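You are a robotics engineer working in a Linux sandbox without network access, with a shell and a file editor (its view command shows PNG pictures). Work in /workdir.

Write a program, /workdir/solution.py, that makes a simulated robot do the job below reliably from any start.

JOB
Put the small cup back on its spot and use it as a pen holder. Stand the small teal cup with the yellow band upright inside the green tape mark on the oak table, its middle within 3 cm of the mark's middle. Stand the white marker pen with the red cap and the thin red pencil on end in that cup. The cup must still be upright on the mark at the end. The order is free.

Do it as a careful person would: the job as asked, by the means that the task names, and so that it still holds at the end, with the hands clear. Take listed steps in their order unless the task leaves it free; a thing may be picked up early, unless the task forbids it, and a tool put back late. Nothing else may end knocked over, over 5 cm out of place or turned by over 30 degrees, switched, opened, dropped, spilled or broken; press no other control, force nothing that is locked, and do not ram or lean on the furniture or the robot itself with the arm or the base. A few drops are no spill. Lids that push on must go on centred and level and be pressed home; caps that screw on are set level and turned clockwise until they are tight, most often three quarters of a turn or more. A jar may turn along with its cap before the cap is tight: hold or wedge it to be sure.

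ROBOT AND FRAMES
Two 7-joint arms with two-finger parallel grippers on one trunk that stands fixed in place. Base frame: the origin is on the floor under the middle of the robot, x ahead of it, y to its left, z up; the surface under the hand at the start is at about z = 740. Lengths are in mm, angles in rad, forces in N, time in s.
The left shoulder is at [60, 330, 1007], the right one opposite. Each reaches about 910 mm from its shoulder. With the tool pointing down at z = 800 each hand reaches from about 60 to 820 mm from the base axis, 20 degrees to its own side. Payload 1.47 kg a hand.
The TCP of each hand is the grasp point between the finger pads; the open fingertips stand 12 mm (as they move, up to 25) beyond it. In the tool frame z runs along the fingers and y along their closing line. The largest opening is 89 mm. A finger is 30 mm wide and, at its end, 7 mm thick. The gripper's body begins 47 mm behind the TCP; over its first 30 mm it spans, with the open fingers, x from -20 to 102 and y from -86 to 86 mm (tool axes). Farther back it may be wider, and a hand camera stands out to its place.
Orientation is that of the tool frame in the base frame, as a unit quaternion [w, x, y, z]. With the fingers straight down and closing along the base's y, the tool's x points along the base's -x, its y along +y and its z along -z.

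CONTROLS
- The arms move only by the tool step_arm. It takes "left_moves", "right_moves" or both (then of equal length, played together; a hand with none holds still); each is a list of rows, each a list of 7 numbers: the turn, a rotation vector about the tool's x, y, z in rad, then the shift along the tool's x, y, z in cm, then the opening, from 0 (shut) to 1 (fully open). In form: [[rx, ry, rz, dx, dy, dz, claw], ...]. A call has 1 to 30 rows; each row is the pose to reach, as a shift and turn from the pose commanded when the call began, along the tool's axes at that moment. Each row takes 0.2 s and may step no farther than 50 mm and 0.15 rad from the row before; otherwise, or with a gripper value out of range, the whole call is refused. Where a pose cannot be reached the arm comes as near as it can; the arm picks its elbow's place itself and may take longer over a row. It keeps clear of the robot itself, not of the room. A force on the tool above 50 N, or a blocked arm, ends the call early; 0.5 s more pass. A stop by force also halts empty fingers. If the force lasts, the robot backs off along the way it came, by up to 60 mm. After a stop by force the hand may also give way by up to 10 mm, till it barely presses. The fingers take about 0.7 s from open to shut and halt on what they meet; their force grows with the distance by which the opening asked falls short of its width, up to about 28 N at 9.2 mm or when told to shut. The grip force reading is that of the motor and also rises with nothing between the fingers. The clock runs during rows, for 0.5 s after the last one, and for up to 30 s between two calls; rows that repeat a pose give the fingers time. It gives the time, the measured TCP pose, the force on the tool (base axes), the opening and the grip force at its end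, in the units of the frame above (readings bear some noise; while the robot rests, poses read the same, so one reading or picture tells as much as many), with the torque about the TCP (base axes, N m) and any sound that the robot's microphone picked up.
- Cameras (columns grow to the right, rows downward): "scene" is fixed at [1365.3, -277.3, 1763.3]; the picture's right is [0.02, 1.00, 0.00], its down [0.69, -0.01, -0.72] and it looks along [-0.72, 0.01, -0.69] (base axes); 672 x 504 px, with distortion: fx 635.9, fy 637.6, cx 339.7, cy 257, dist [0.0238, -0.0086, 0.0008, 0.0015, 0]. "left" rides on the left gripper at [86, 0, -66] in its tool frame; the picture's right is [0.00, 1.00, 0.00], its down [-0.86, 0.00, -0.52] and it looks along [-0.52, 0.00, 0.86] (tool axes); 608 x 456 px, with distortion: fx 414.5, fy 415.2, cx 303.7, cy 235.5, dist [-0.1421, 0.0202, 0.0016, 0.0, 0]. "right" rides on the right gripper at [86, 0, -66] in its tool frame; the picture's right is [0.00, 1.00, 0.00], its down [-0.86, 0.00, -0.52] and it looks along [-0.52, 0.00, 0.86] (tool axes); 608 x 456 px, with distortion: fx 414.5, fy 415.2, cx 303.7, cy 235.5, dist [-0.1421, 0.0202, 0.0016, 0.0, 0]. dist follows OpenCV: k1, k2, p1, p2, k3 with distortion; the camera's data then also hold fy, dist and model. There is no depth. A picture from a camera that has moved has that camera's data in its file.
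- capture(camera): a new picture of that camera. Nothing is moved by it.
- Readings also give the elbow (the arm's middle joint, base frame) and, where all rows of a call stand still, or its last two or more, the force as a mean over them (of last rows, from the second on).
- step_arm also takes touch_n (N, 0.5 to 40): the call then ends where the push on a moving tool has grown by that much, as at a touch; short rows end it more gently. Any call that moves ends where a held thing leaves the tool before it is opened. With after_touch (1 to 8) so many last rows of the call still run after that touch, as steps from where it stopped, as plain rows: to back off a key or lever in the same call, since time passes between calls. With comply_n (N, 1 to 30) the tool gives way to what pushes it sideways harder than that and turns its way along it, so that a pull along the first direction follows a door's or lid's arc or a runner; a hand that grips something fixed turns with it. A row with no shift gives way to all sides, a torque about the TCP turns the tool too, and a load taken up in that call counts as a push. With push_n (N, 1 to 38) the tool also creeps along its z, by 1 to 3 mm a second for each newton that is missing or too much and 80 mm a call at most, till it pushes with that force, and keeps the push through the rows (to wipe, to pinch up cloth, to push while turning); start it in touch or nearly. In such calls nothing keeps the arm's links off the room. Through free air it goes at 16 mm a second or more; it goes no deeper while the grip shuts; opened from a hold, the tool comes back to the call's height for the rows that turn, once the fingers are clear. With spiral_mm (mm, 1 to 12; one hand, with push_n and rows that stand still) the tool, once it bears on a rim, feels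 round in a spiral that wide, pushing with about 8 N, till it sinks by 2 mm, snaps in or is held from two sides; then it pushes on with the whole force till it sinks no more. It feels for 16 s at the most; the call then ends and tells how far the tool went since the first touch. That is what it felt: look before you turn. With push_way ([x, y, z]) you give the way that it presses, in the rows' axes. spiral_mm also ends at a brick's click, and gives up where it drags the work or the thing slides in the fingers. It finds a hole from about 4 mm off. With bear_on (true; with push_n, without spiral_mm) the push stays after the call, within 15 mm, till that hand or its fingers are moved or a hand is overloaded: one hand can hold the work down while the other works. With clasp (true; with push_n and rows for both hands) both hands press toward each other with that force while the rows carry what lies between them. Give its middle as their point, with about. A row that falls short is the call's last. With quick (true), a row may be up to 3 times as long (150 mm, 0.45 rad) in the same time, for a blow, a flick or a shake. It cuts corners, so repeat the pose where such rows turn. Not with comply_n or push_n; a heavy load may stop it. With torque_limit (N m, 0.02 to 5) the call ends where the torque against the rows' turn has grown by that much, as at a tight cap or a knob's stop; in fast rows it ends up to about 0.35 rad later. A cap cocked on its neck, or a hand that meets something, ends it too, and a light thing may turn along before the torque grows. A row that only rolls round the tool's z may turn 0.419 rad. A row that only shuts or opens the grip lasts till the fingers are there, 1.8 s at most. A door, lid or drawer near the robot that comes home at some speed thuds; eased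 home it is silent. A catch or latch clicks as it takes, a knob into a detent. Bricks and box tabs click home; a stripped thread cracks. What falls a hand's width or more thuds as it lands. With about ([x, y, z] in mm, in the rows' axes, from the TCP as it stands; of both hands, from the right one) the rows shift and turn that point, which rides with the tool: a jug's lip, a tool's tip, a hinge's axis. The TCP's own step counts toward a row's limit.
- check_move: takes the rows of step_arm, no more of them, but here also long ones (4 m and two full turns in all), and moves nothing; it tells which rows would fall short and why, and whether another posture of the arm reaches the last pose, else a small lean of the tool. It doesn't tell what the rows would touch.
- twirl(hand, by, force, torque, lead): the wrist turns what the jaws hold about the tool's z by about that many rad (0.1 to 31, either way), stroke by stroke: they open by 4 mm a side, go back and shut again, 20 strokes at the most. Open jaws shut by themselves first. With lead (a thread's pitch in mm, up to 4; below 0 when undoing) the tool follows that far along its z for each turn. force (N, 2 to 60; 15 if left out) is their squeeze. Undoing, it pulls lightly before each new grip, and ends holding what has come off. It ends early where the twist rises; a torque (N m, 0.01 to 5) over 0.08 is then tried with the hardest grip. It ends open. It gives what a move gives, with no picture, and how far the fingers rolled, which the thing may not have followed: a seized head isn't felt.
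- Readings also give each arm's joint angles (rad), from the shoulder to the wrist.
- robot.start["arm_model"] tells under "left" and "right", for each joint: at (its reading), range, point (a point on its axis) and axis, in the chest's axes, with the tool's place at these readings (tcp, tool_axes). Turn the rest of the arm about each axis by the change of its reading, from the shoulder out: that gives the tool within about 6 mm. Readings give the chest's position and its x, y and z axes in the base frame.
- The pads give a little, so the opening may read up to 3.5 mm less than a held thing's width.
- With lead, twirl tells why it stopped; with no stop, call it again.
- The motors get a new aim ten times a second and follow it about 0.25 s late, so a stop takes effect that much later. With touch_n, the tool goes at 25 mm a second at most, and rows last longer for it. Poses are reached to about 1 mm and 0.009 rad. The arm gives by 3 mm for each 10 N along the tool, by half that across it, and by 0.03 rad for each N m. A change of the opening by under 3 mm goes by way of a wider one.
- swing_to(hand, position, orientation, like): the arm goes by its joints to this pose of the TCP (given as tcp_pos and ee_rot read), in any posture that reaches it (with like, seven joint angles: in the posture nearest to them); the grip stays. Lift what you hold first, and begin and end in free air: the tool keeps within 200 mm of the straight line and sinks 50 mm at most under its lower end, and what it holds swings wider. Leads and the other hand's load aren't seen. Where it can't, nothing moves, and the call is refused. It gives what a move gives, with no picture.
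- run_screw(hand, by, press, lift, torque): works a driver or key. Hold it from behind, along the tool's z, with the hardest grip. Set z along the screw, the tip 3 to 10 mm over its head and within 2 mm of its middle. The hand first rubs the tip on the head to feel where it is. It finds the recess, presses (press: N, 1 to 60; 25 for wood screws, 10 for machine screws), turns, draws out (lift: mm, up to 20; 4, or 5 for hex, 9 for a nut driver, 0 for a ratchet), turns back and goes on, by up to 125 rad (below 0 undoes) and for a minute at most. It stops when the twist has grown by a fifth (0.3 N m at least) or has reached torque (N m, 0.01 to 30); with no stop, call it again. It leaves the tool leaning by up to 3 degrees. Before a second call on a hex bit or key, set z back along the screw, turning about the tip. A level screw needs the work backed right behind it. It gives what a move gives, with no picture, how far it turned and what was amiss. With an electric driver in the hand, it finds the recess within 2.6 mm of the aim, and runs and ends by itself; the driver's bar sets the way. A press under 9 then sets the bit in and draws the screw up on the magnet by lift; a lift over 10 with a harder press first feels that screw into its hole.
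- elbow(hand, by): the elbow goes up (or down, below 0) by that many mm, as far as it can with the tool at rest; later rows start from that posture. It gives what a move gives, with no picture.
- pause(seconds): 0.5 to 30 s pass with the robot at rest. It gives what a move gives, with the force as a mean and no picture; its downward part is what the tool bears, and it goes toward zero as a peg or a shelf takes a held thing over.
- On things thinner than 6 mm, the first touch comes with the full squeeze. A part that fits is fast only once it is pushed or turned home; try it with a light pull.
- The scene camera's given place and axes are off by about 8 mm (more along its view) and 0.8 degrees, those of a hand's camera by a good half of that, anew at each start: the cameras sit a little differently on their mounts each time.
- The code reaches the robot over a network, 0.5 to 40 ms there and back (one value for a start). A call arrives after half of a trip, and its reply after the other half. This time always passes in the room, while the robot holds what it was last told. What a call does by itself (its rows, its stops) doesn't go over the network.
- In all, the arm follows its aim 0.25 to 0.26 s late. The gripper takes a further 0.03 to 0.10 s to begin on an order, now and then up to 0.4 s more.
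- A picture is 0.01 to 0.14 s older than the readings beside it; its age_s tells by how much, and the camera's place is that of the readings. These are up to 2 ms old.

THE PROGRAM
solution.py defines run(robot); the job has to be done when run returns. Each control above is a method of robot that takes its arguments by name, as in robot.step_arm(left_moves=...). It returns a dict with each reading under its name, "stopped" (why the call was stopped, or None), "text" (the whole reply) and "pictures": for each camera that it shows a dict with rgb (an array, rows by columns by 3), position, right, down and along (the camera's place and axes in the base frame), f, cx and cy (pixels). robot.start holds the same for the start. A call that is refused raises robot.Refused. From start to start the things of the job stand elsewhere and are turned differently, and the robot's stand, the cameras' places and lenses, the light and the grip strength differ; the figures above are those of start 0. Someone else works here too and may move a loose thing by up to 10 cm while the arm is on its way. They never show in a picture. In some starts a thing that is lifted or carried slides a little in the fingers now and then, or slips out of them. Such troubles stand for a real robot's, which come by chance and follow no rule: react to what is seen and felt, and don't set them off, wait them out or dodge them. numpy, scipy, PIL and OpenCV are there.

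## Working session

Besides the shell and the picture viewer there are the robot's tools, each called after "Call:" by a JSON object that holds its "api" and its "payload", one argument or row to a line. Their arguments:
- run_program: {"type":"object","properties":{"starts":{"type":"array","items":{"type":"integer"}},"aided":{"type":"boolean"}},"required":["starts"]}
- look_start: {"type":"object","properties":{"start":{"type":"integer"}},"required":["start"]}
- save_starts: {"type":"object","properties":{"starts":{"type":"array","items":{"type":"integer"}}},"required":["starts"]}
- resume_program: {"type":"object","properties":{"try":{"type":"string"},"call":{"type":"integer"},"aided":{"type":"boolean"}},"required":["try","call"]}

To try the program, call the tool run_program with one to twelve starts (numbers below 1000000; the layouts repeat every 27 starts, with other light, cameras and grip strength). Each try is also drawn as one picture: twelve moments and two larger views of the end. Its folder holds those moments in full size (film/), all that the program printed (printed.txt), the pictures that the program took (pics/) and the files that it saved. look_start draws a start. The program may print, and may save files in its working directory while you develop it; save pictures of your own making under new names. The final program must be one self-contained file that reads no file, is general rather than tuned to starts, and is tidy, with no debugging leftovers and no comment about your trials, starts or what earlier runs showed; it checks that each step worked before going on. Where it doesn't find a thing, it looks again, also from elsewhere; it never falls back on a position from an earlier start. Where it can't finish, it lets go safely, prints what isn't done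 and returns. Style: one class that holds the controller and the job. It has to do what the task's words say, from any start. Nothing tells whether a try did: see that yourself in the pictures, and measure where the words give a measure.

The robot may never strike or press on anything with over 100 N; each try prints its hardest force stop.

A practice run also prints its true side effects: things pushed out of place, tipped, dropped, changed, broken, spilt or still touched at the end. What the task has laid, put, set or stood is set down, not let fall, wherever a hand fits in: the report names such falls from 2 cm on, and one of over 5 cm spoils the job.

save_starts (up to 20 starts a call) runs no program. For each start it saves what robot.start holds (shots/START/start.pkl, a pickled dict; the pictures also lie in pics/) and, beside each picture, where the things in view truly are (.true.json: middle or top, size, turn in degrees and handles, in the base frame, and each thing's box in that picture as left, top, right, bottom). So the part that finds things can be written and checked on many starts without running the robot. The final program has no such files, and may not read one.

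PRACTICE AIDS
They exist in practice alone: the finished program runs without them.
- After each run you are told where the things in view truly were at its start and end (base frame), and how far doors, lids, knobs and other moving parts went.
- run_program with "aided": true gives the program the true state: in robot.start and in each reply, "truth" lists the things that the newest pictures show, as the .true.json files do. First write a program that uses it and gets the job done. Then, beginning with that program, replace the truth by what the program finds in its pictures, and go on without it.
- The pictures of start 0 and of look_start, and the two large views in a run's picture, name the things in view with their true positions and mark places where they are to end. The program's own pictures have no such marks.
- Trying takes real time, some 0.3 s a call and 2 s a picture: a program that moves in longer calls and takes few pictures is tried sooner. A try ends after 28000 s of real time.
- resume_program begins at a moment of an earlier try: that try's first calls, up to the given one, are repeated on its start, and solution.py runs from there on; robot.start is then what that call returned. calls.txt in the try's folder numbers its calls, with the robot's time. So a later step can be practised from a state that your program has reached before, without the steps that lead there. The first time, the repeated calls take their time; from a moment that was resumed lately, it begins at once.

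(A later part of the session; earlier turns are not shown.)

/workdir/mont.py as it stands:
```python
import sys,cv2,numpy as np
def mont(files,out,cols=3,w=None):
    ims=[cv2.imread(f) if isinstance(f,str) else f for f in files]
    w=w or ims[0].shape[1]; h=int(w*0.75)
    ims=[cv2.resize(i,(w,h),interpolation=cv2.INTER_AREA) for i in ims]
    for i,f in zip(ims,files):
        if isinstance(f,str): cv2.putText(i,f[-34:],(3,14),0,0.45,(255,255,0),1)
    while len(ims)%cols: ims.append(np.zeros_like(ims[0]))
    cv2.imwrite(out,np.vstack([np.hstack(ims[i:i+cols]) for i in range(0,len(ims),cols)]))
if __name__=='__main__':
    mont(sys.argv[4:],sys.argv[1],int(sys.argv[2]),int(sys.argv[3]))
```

View /workdir/v/a.png

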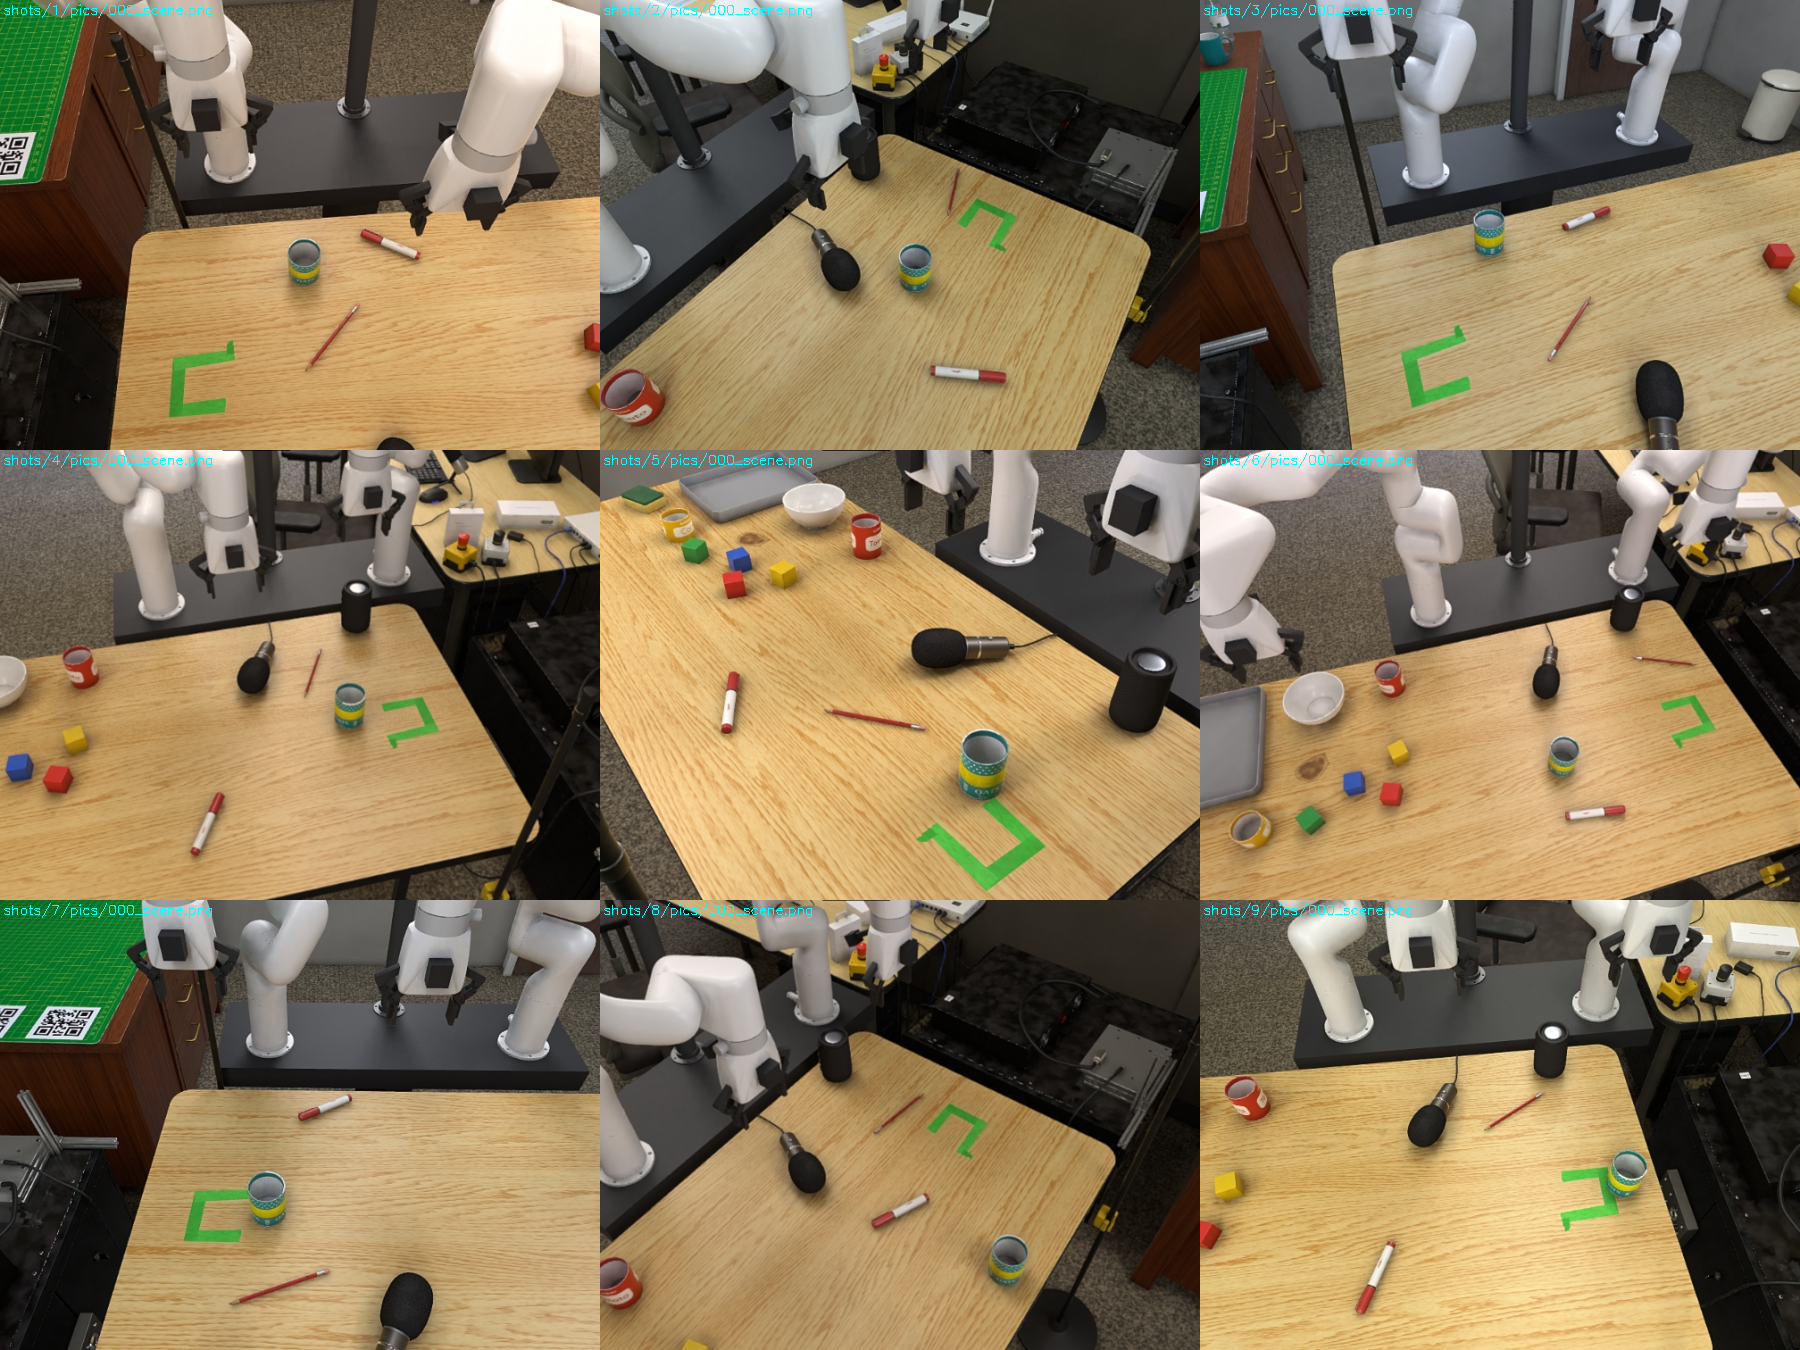

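View /workdir/v/b.png

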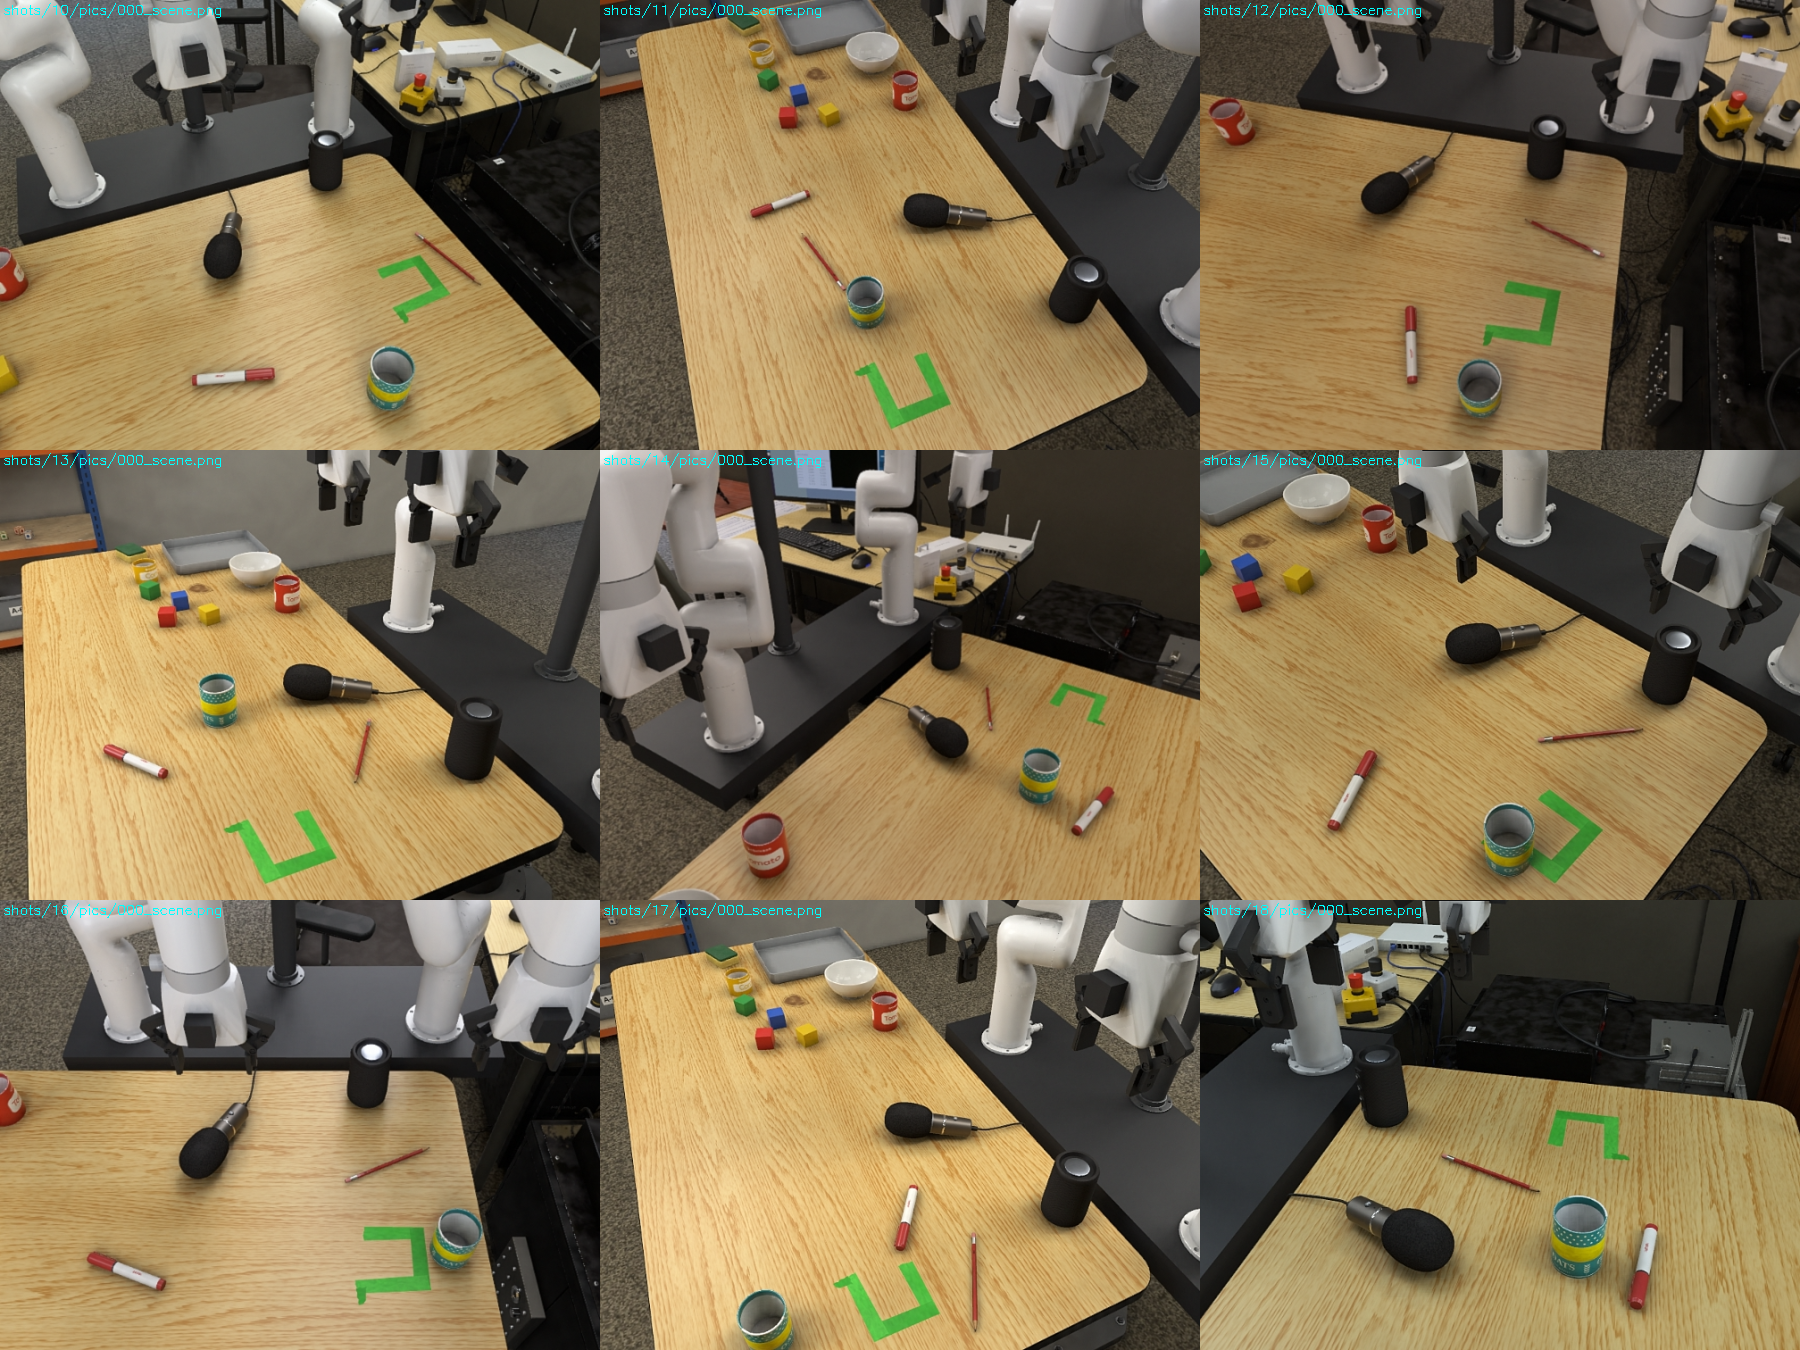

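View /workdir/v/c.png

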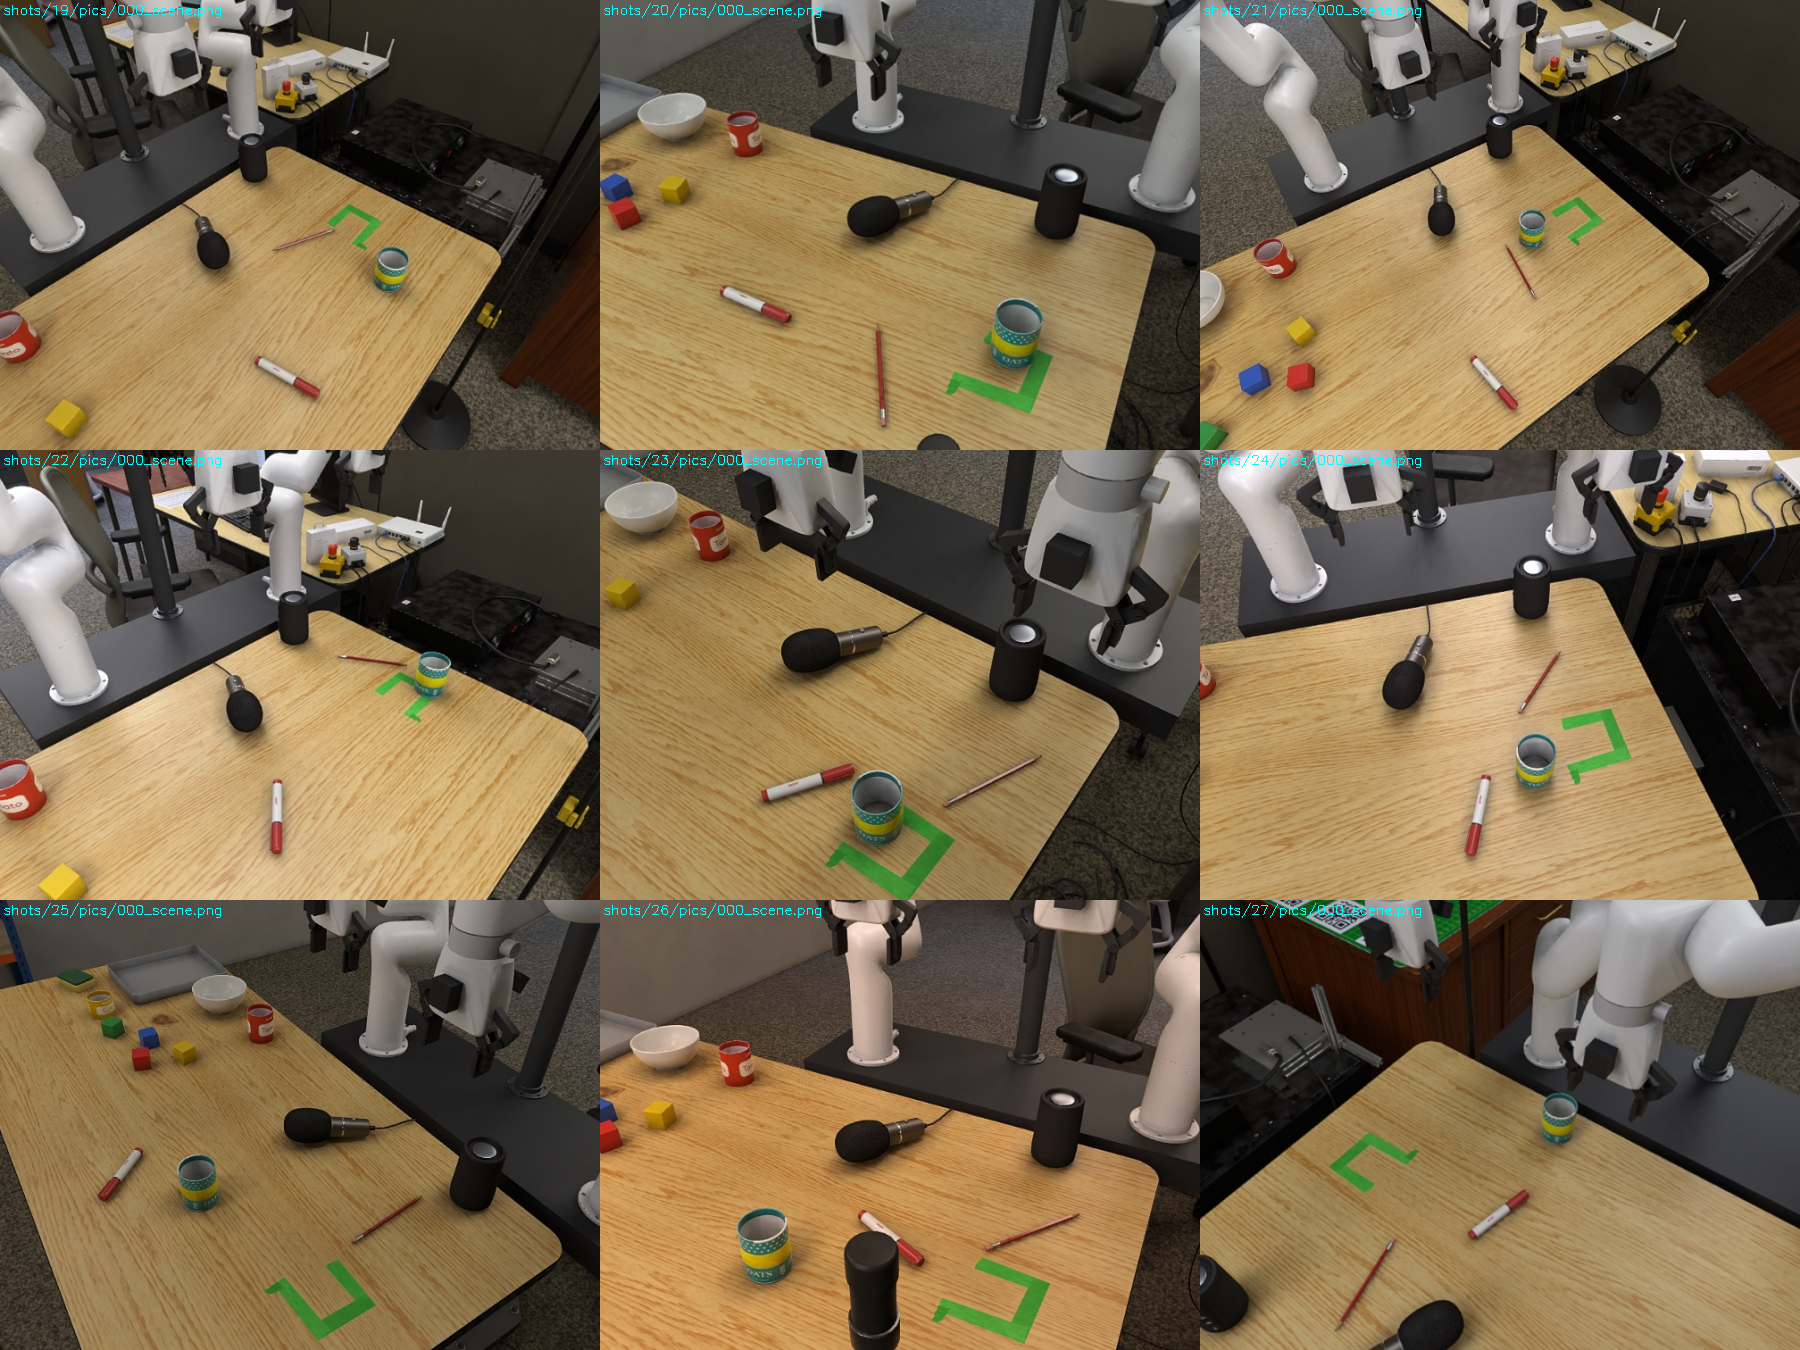

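```bash
cd /workdir; python mont.py v/a.png 3 600 shots/{2,4,8,9,10,15,20,23,26}/pics/000_left.png; python mont.py v/b.png 3 600 shots/{1,3,7,8,13,18,21,25,26}/pics/000_right.png; python mont.py v/c.png 3 600 shots/{28..39}/pics/000_scene.png
```

```text
(no output)
```

View /workdir/v/a.png

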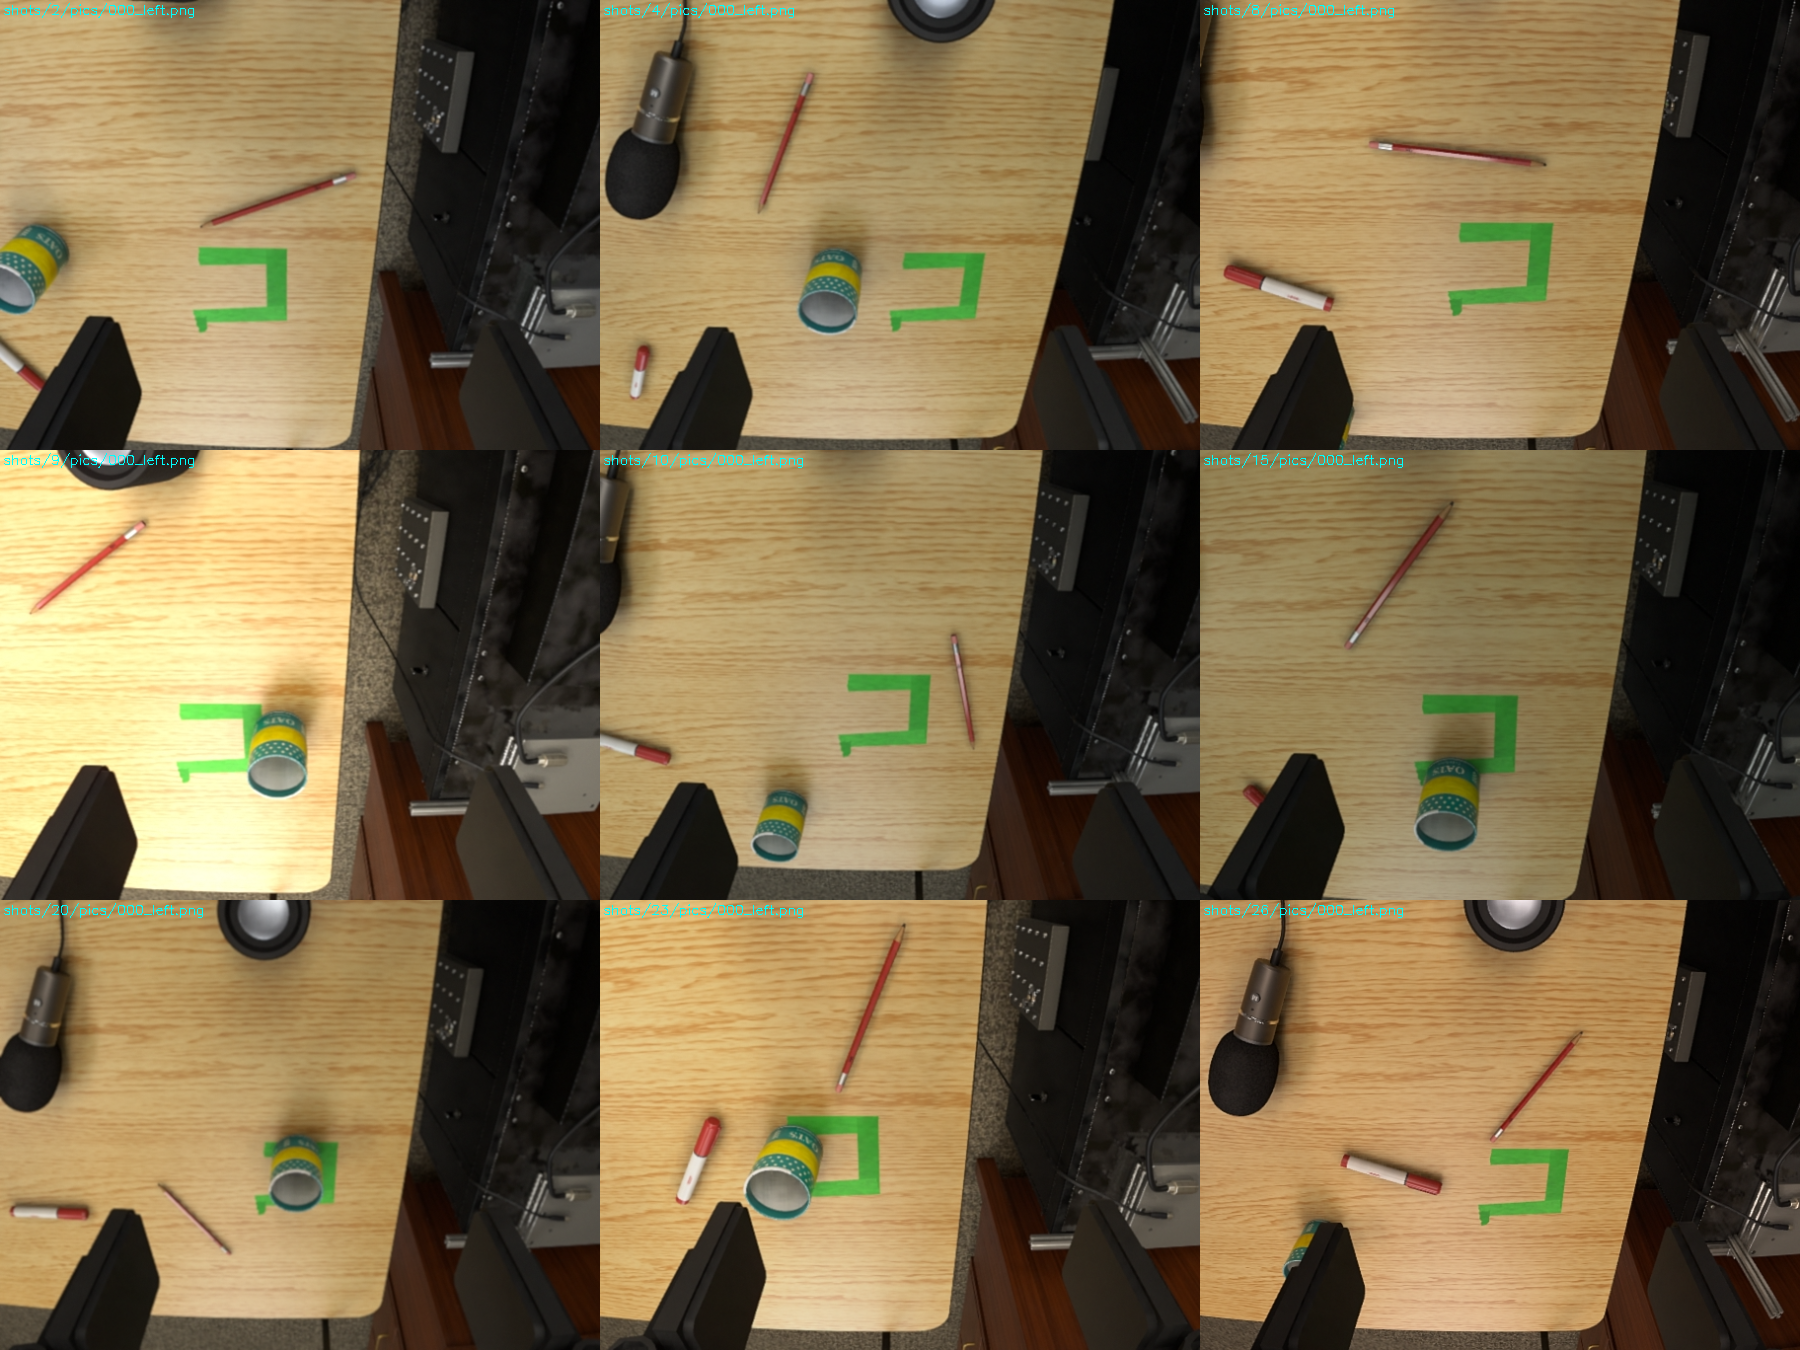

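View /workdir/v/b.png

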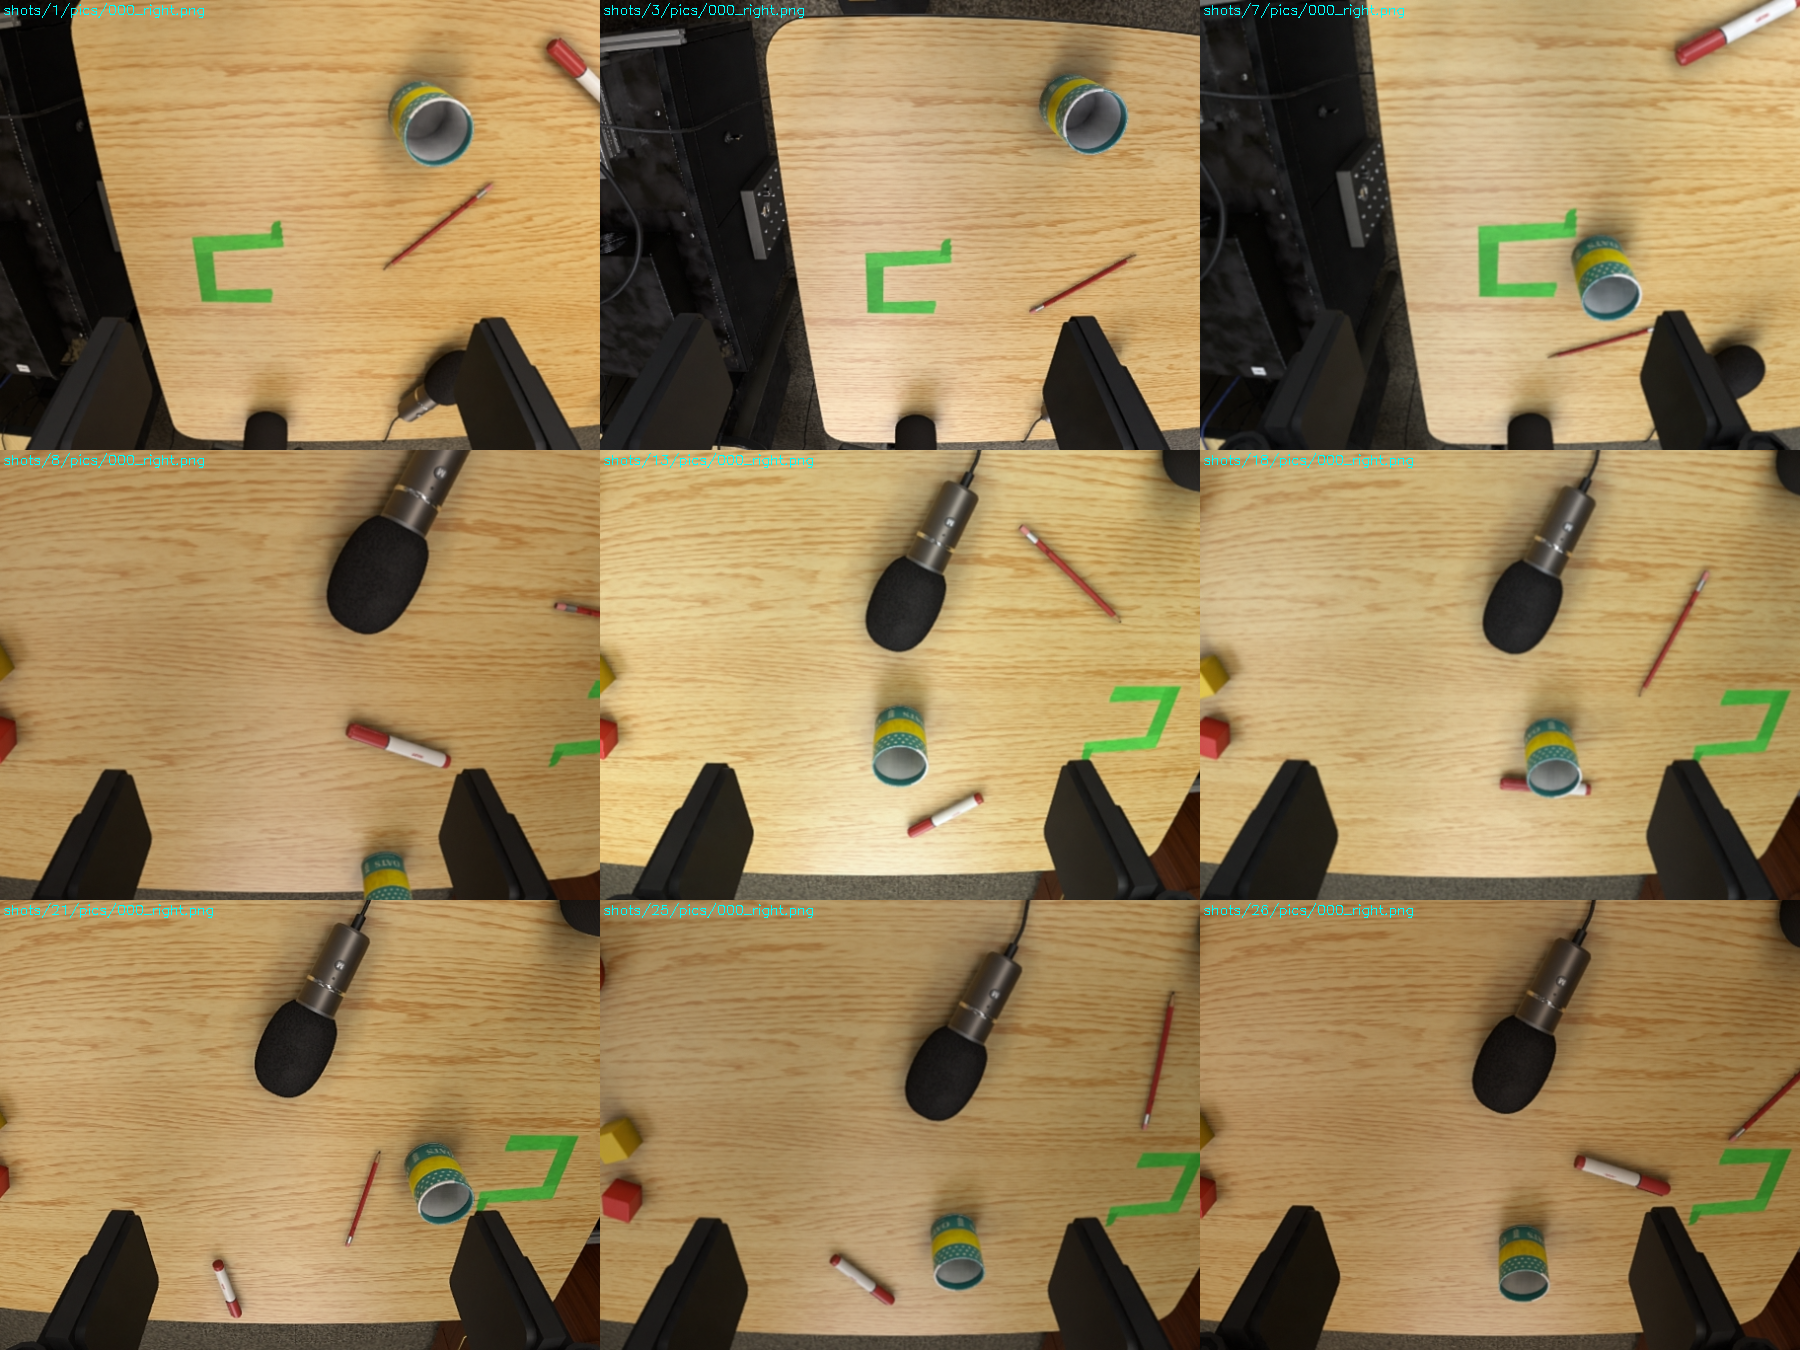

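View /workdir/v/c.png

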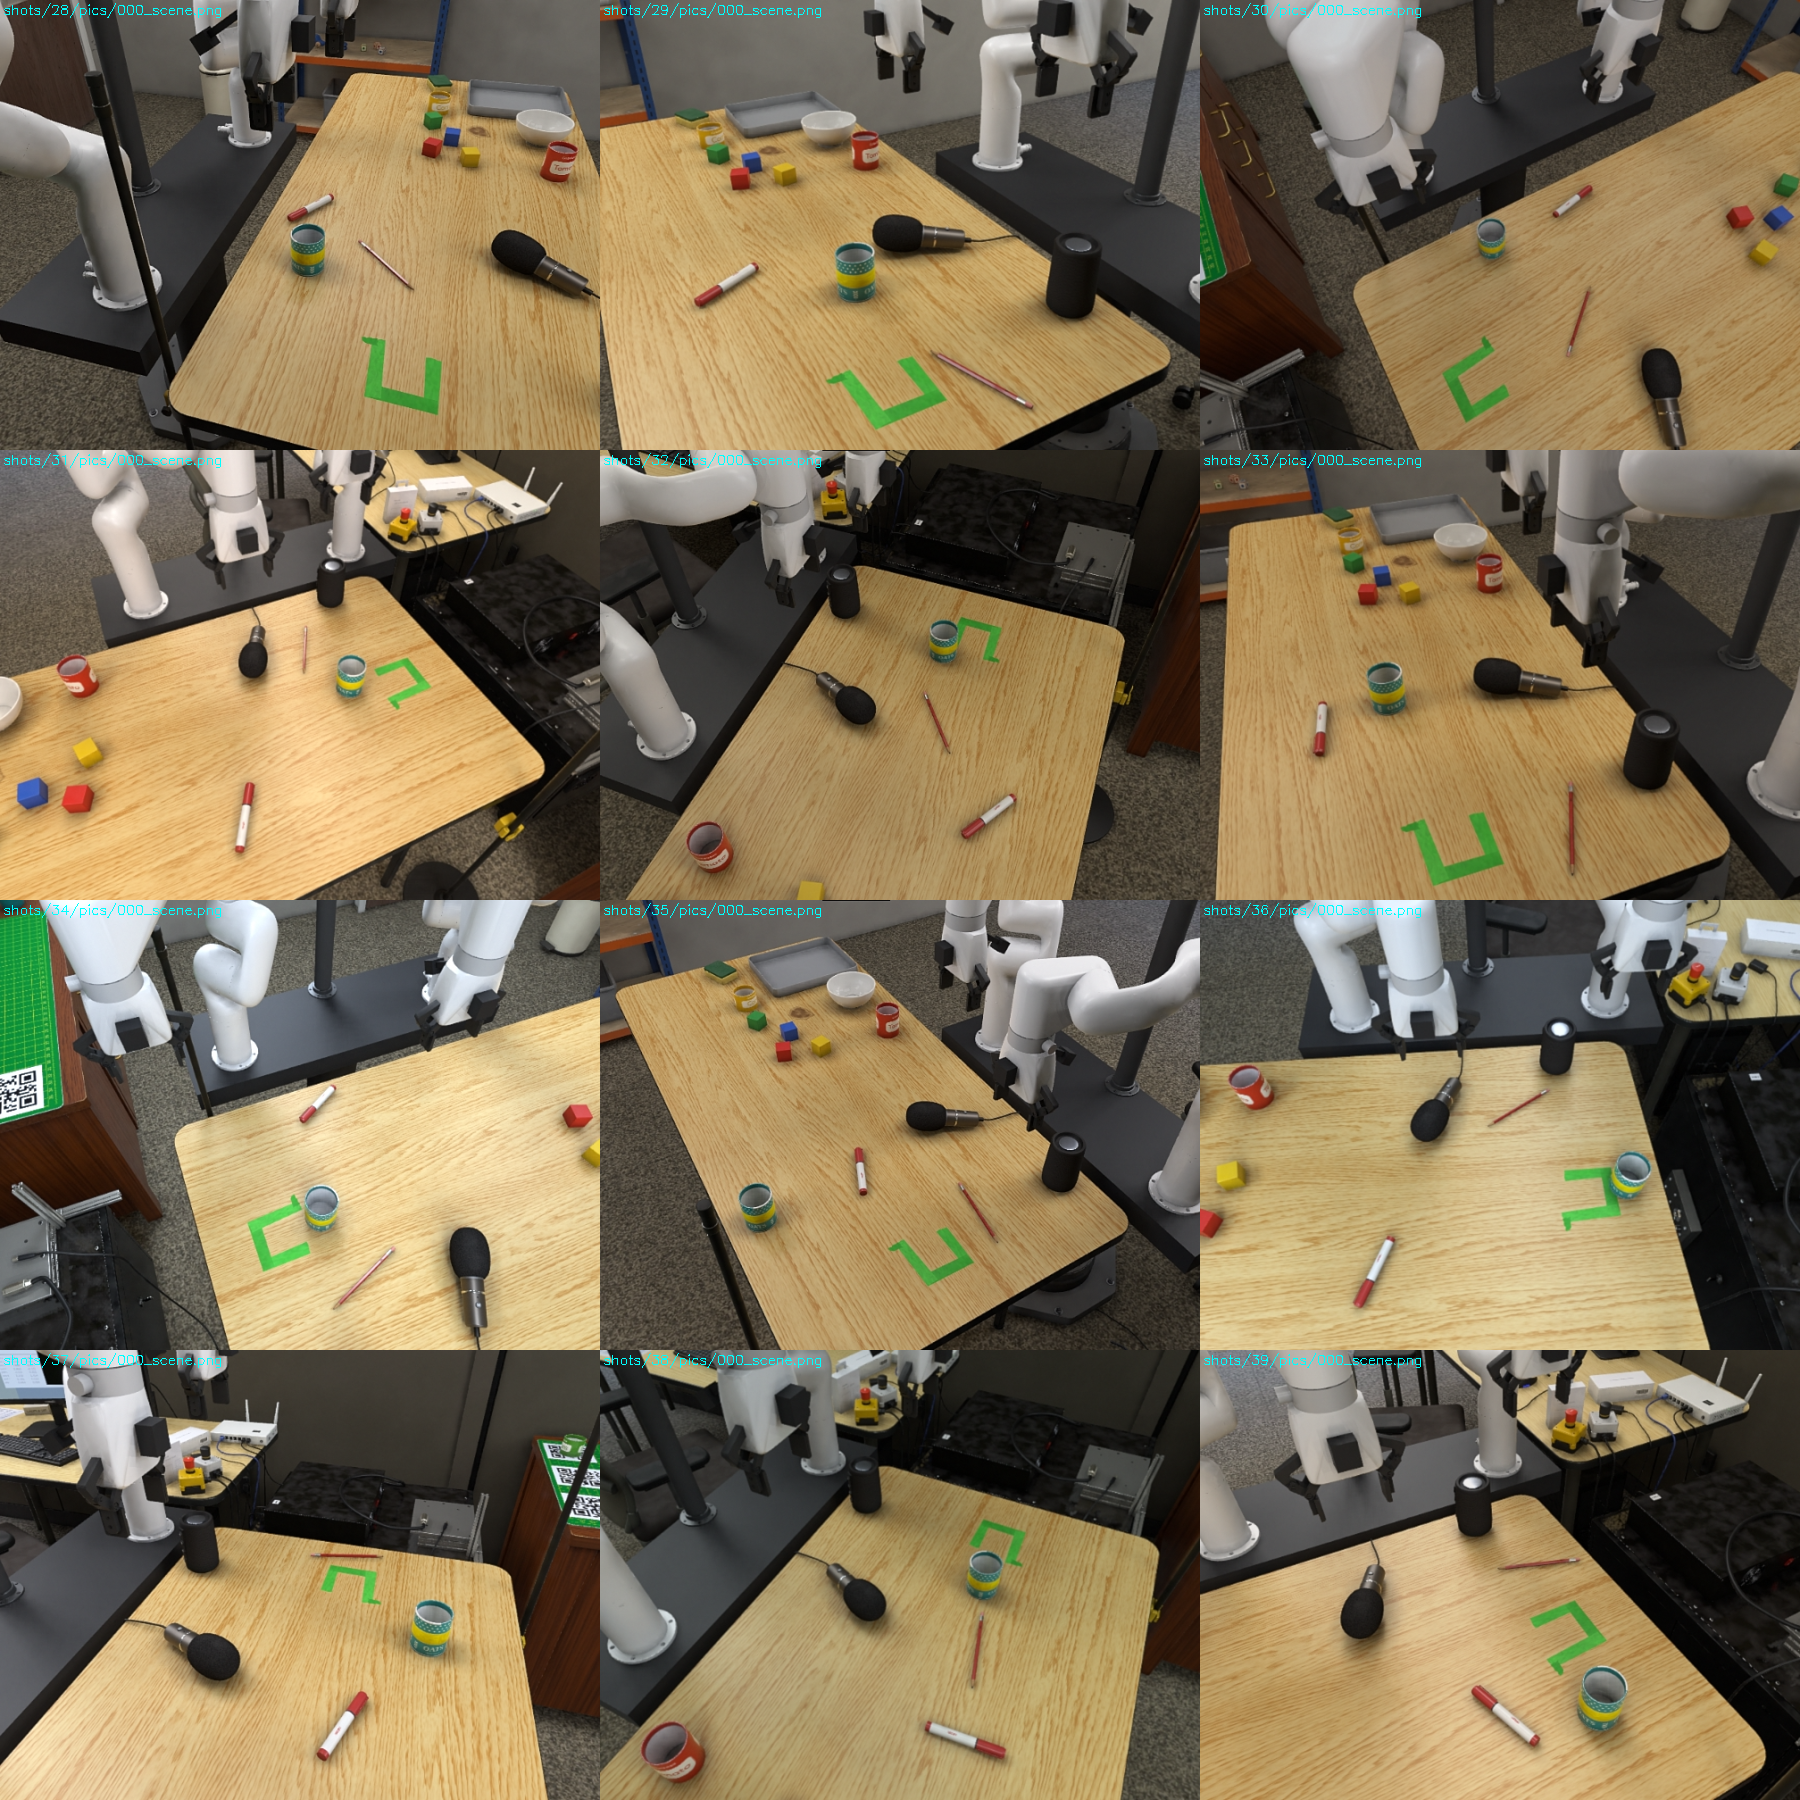

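```bash
cd /workdir; python - <<'E'
import cv2,numpy as np
ims=[]
for s in (1,28,35,26,4,3):
    im=cv2.imread(f'shots/{s}/pics/000_scene.png'); im=(255*(im/255.)**0.55).astype(np.uint8)
    print(s,im.shape)
    im=cv2.copyMakeBorder(im,0,max(0,600-im.shape[0]),0,max(0,800-im.shape[1]),0)[:600,:800].copy()
    for x in range(0,800,50):
        cv2.line(im,(x,0),(x,6),(0,255,255)); cv2.putText(im,str(x),(x,16),0,0.35,(0,255,255))
        cv2.line(im,(0,x),(6,x),(0,255,255)); cv2.putText(im,str(x),(8,x+4),0,0.35,(0,255,255))
    ims.append(im)
cv2.imwrite('v/a.png',np.vstack([np.hstack(ims[i:i+2]) for i in (0,2,4)]))
E
```

```text
1 (504, 672, 3)
28 (504, 672, 3)
35 (504, 672, 3)
26 (504, 672, 3)
4 (504, 672, 3)
3 (504, 672, 3)
```

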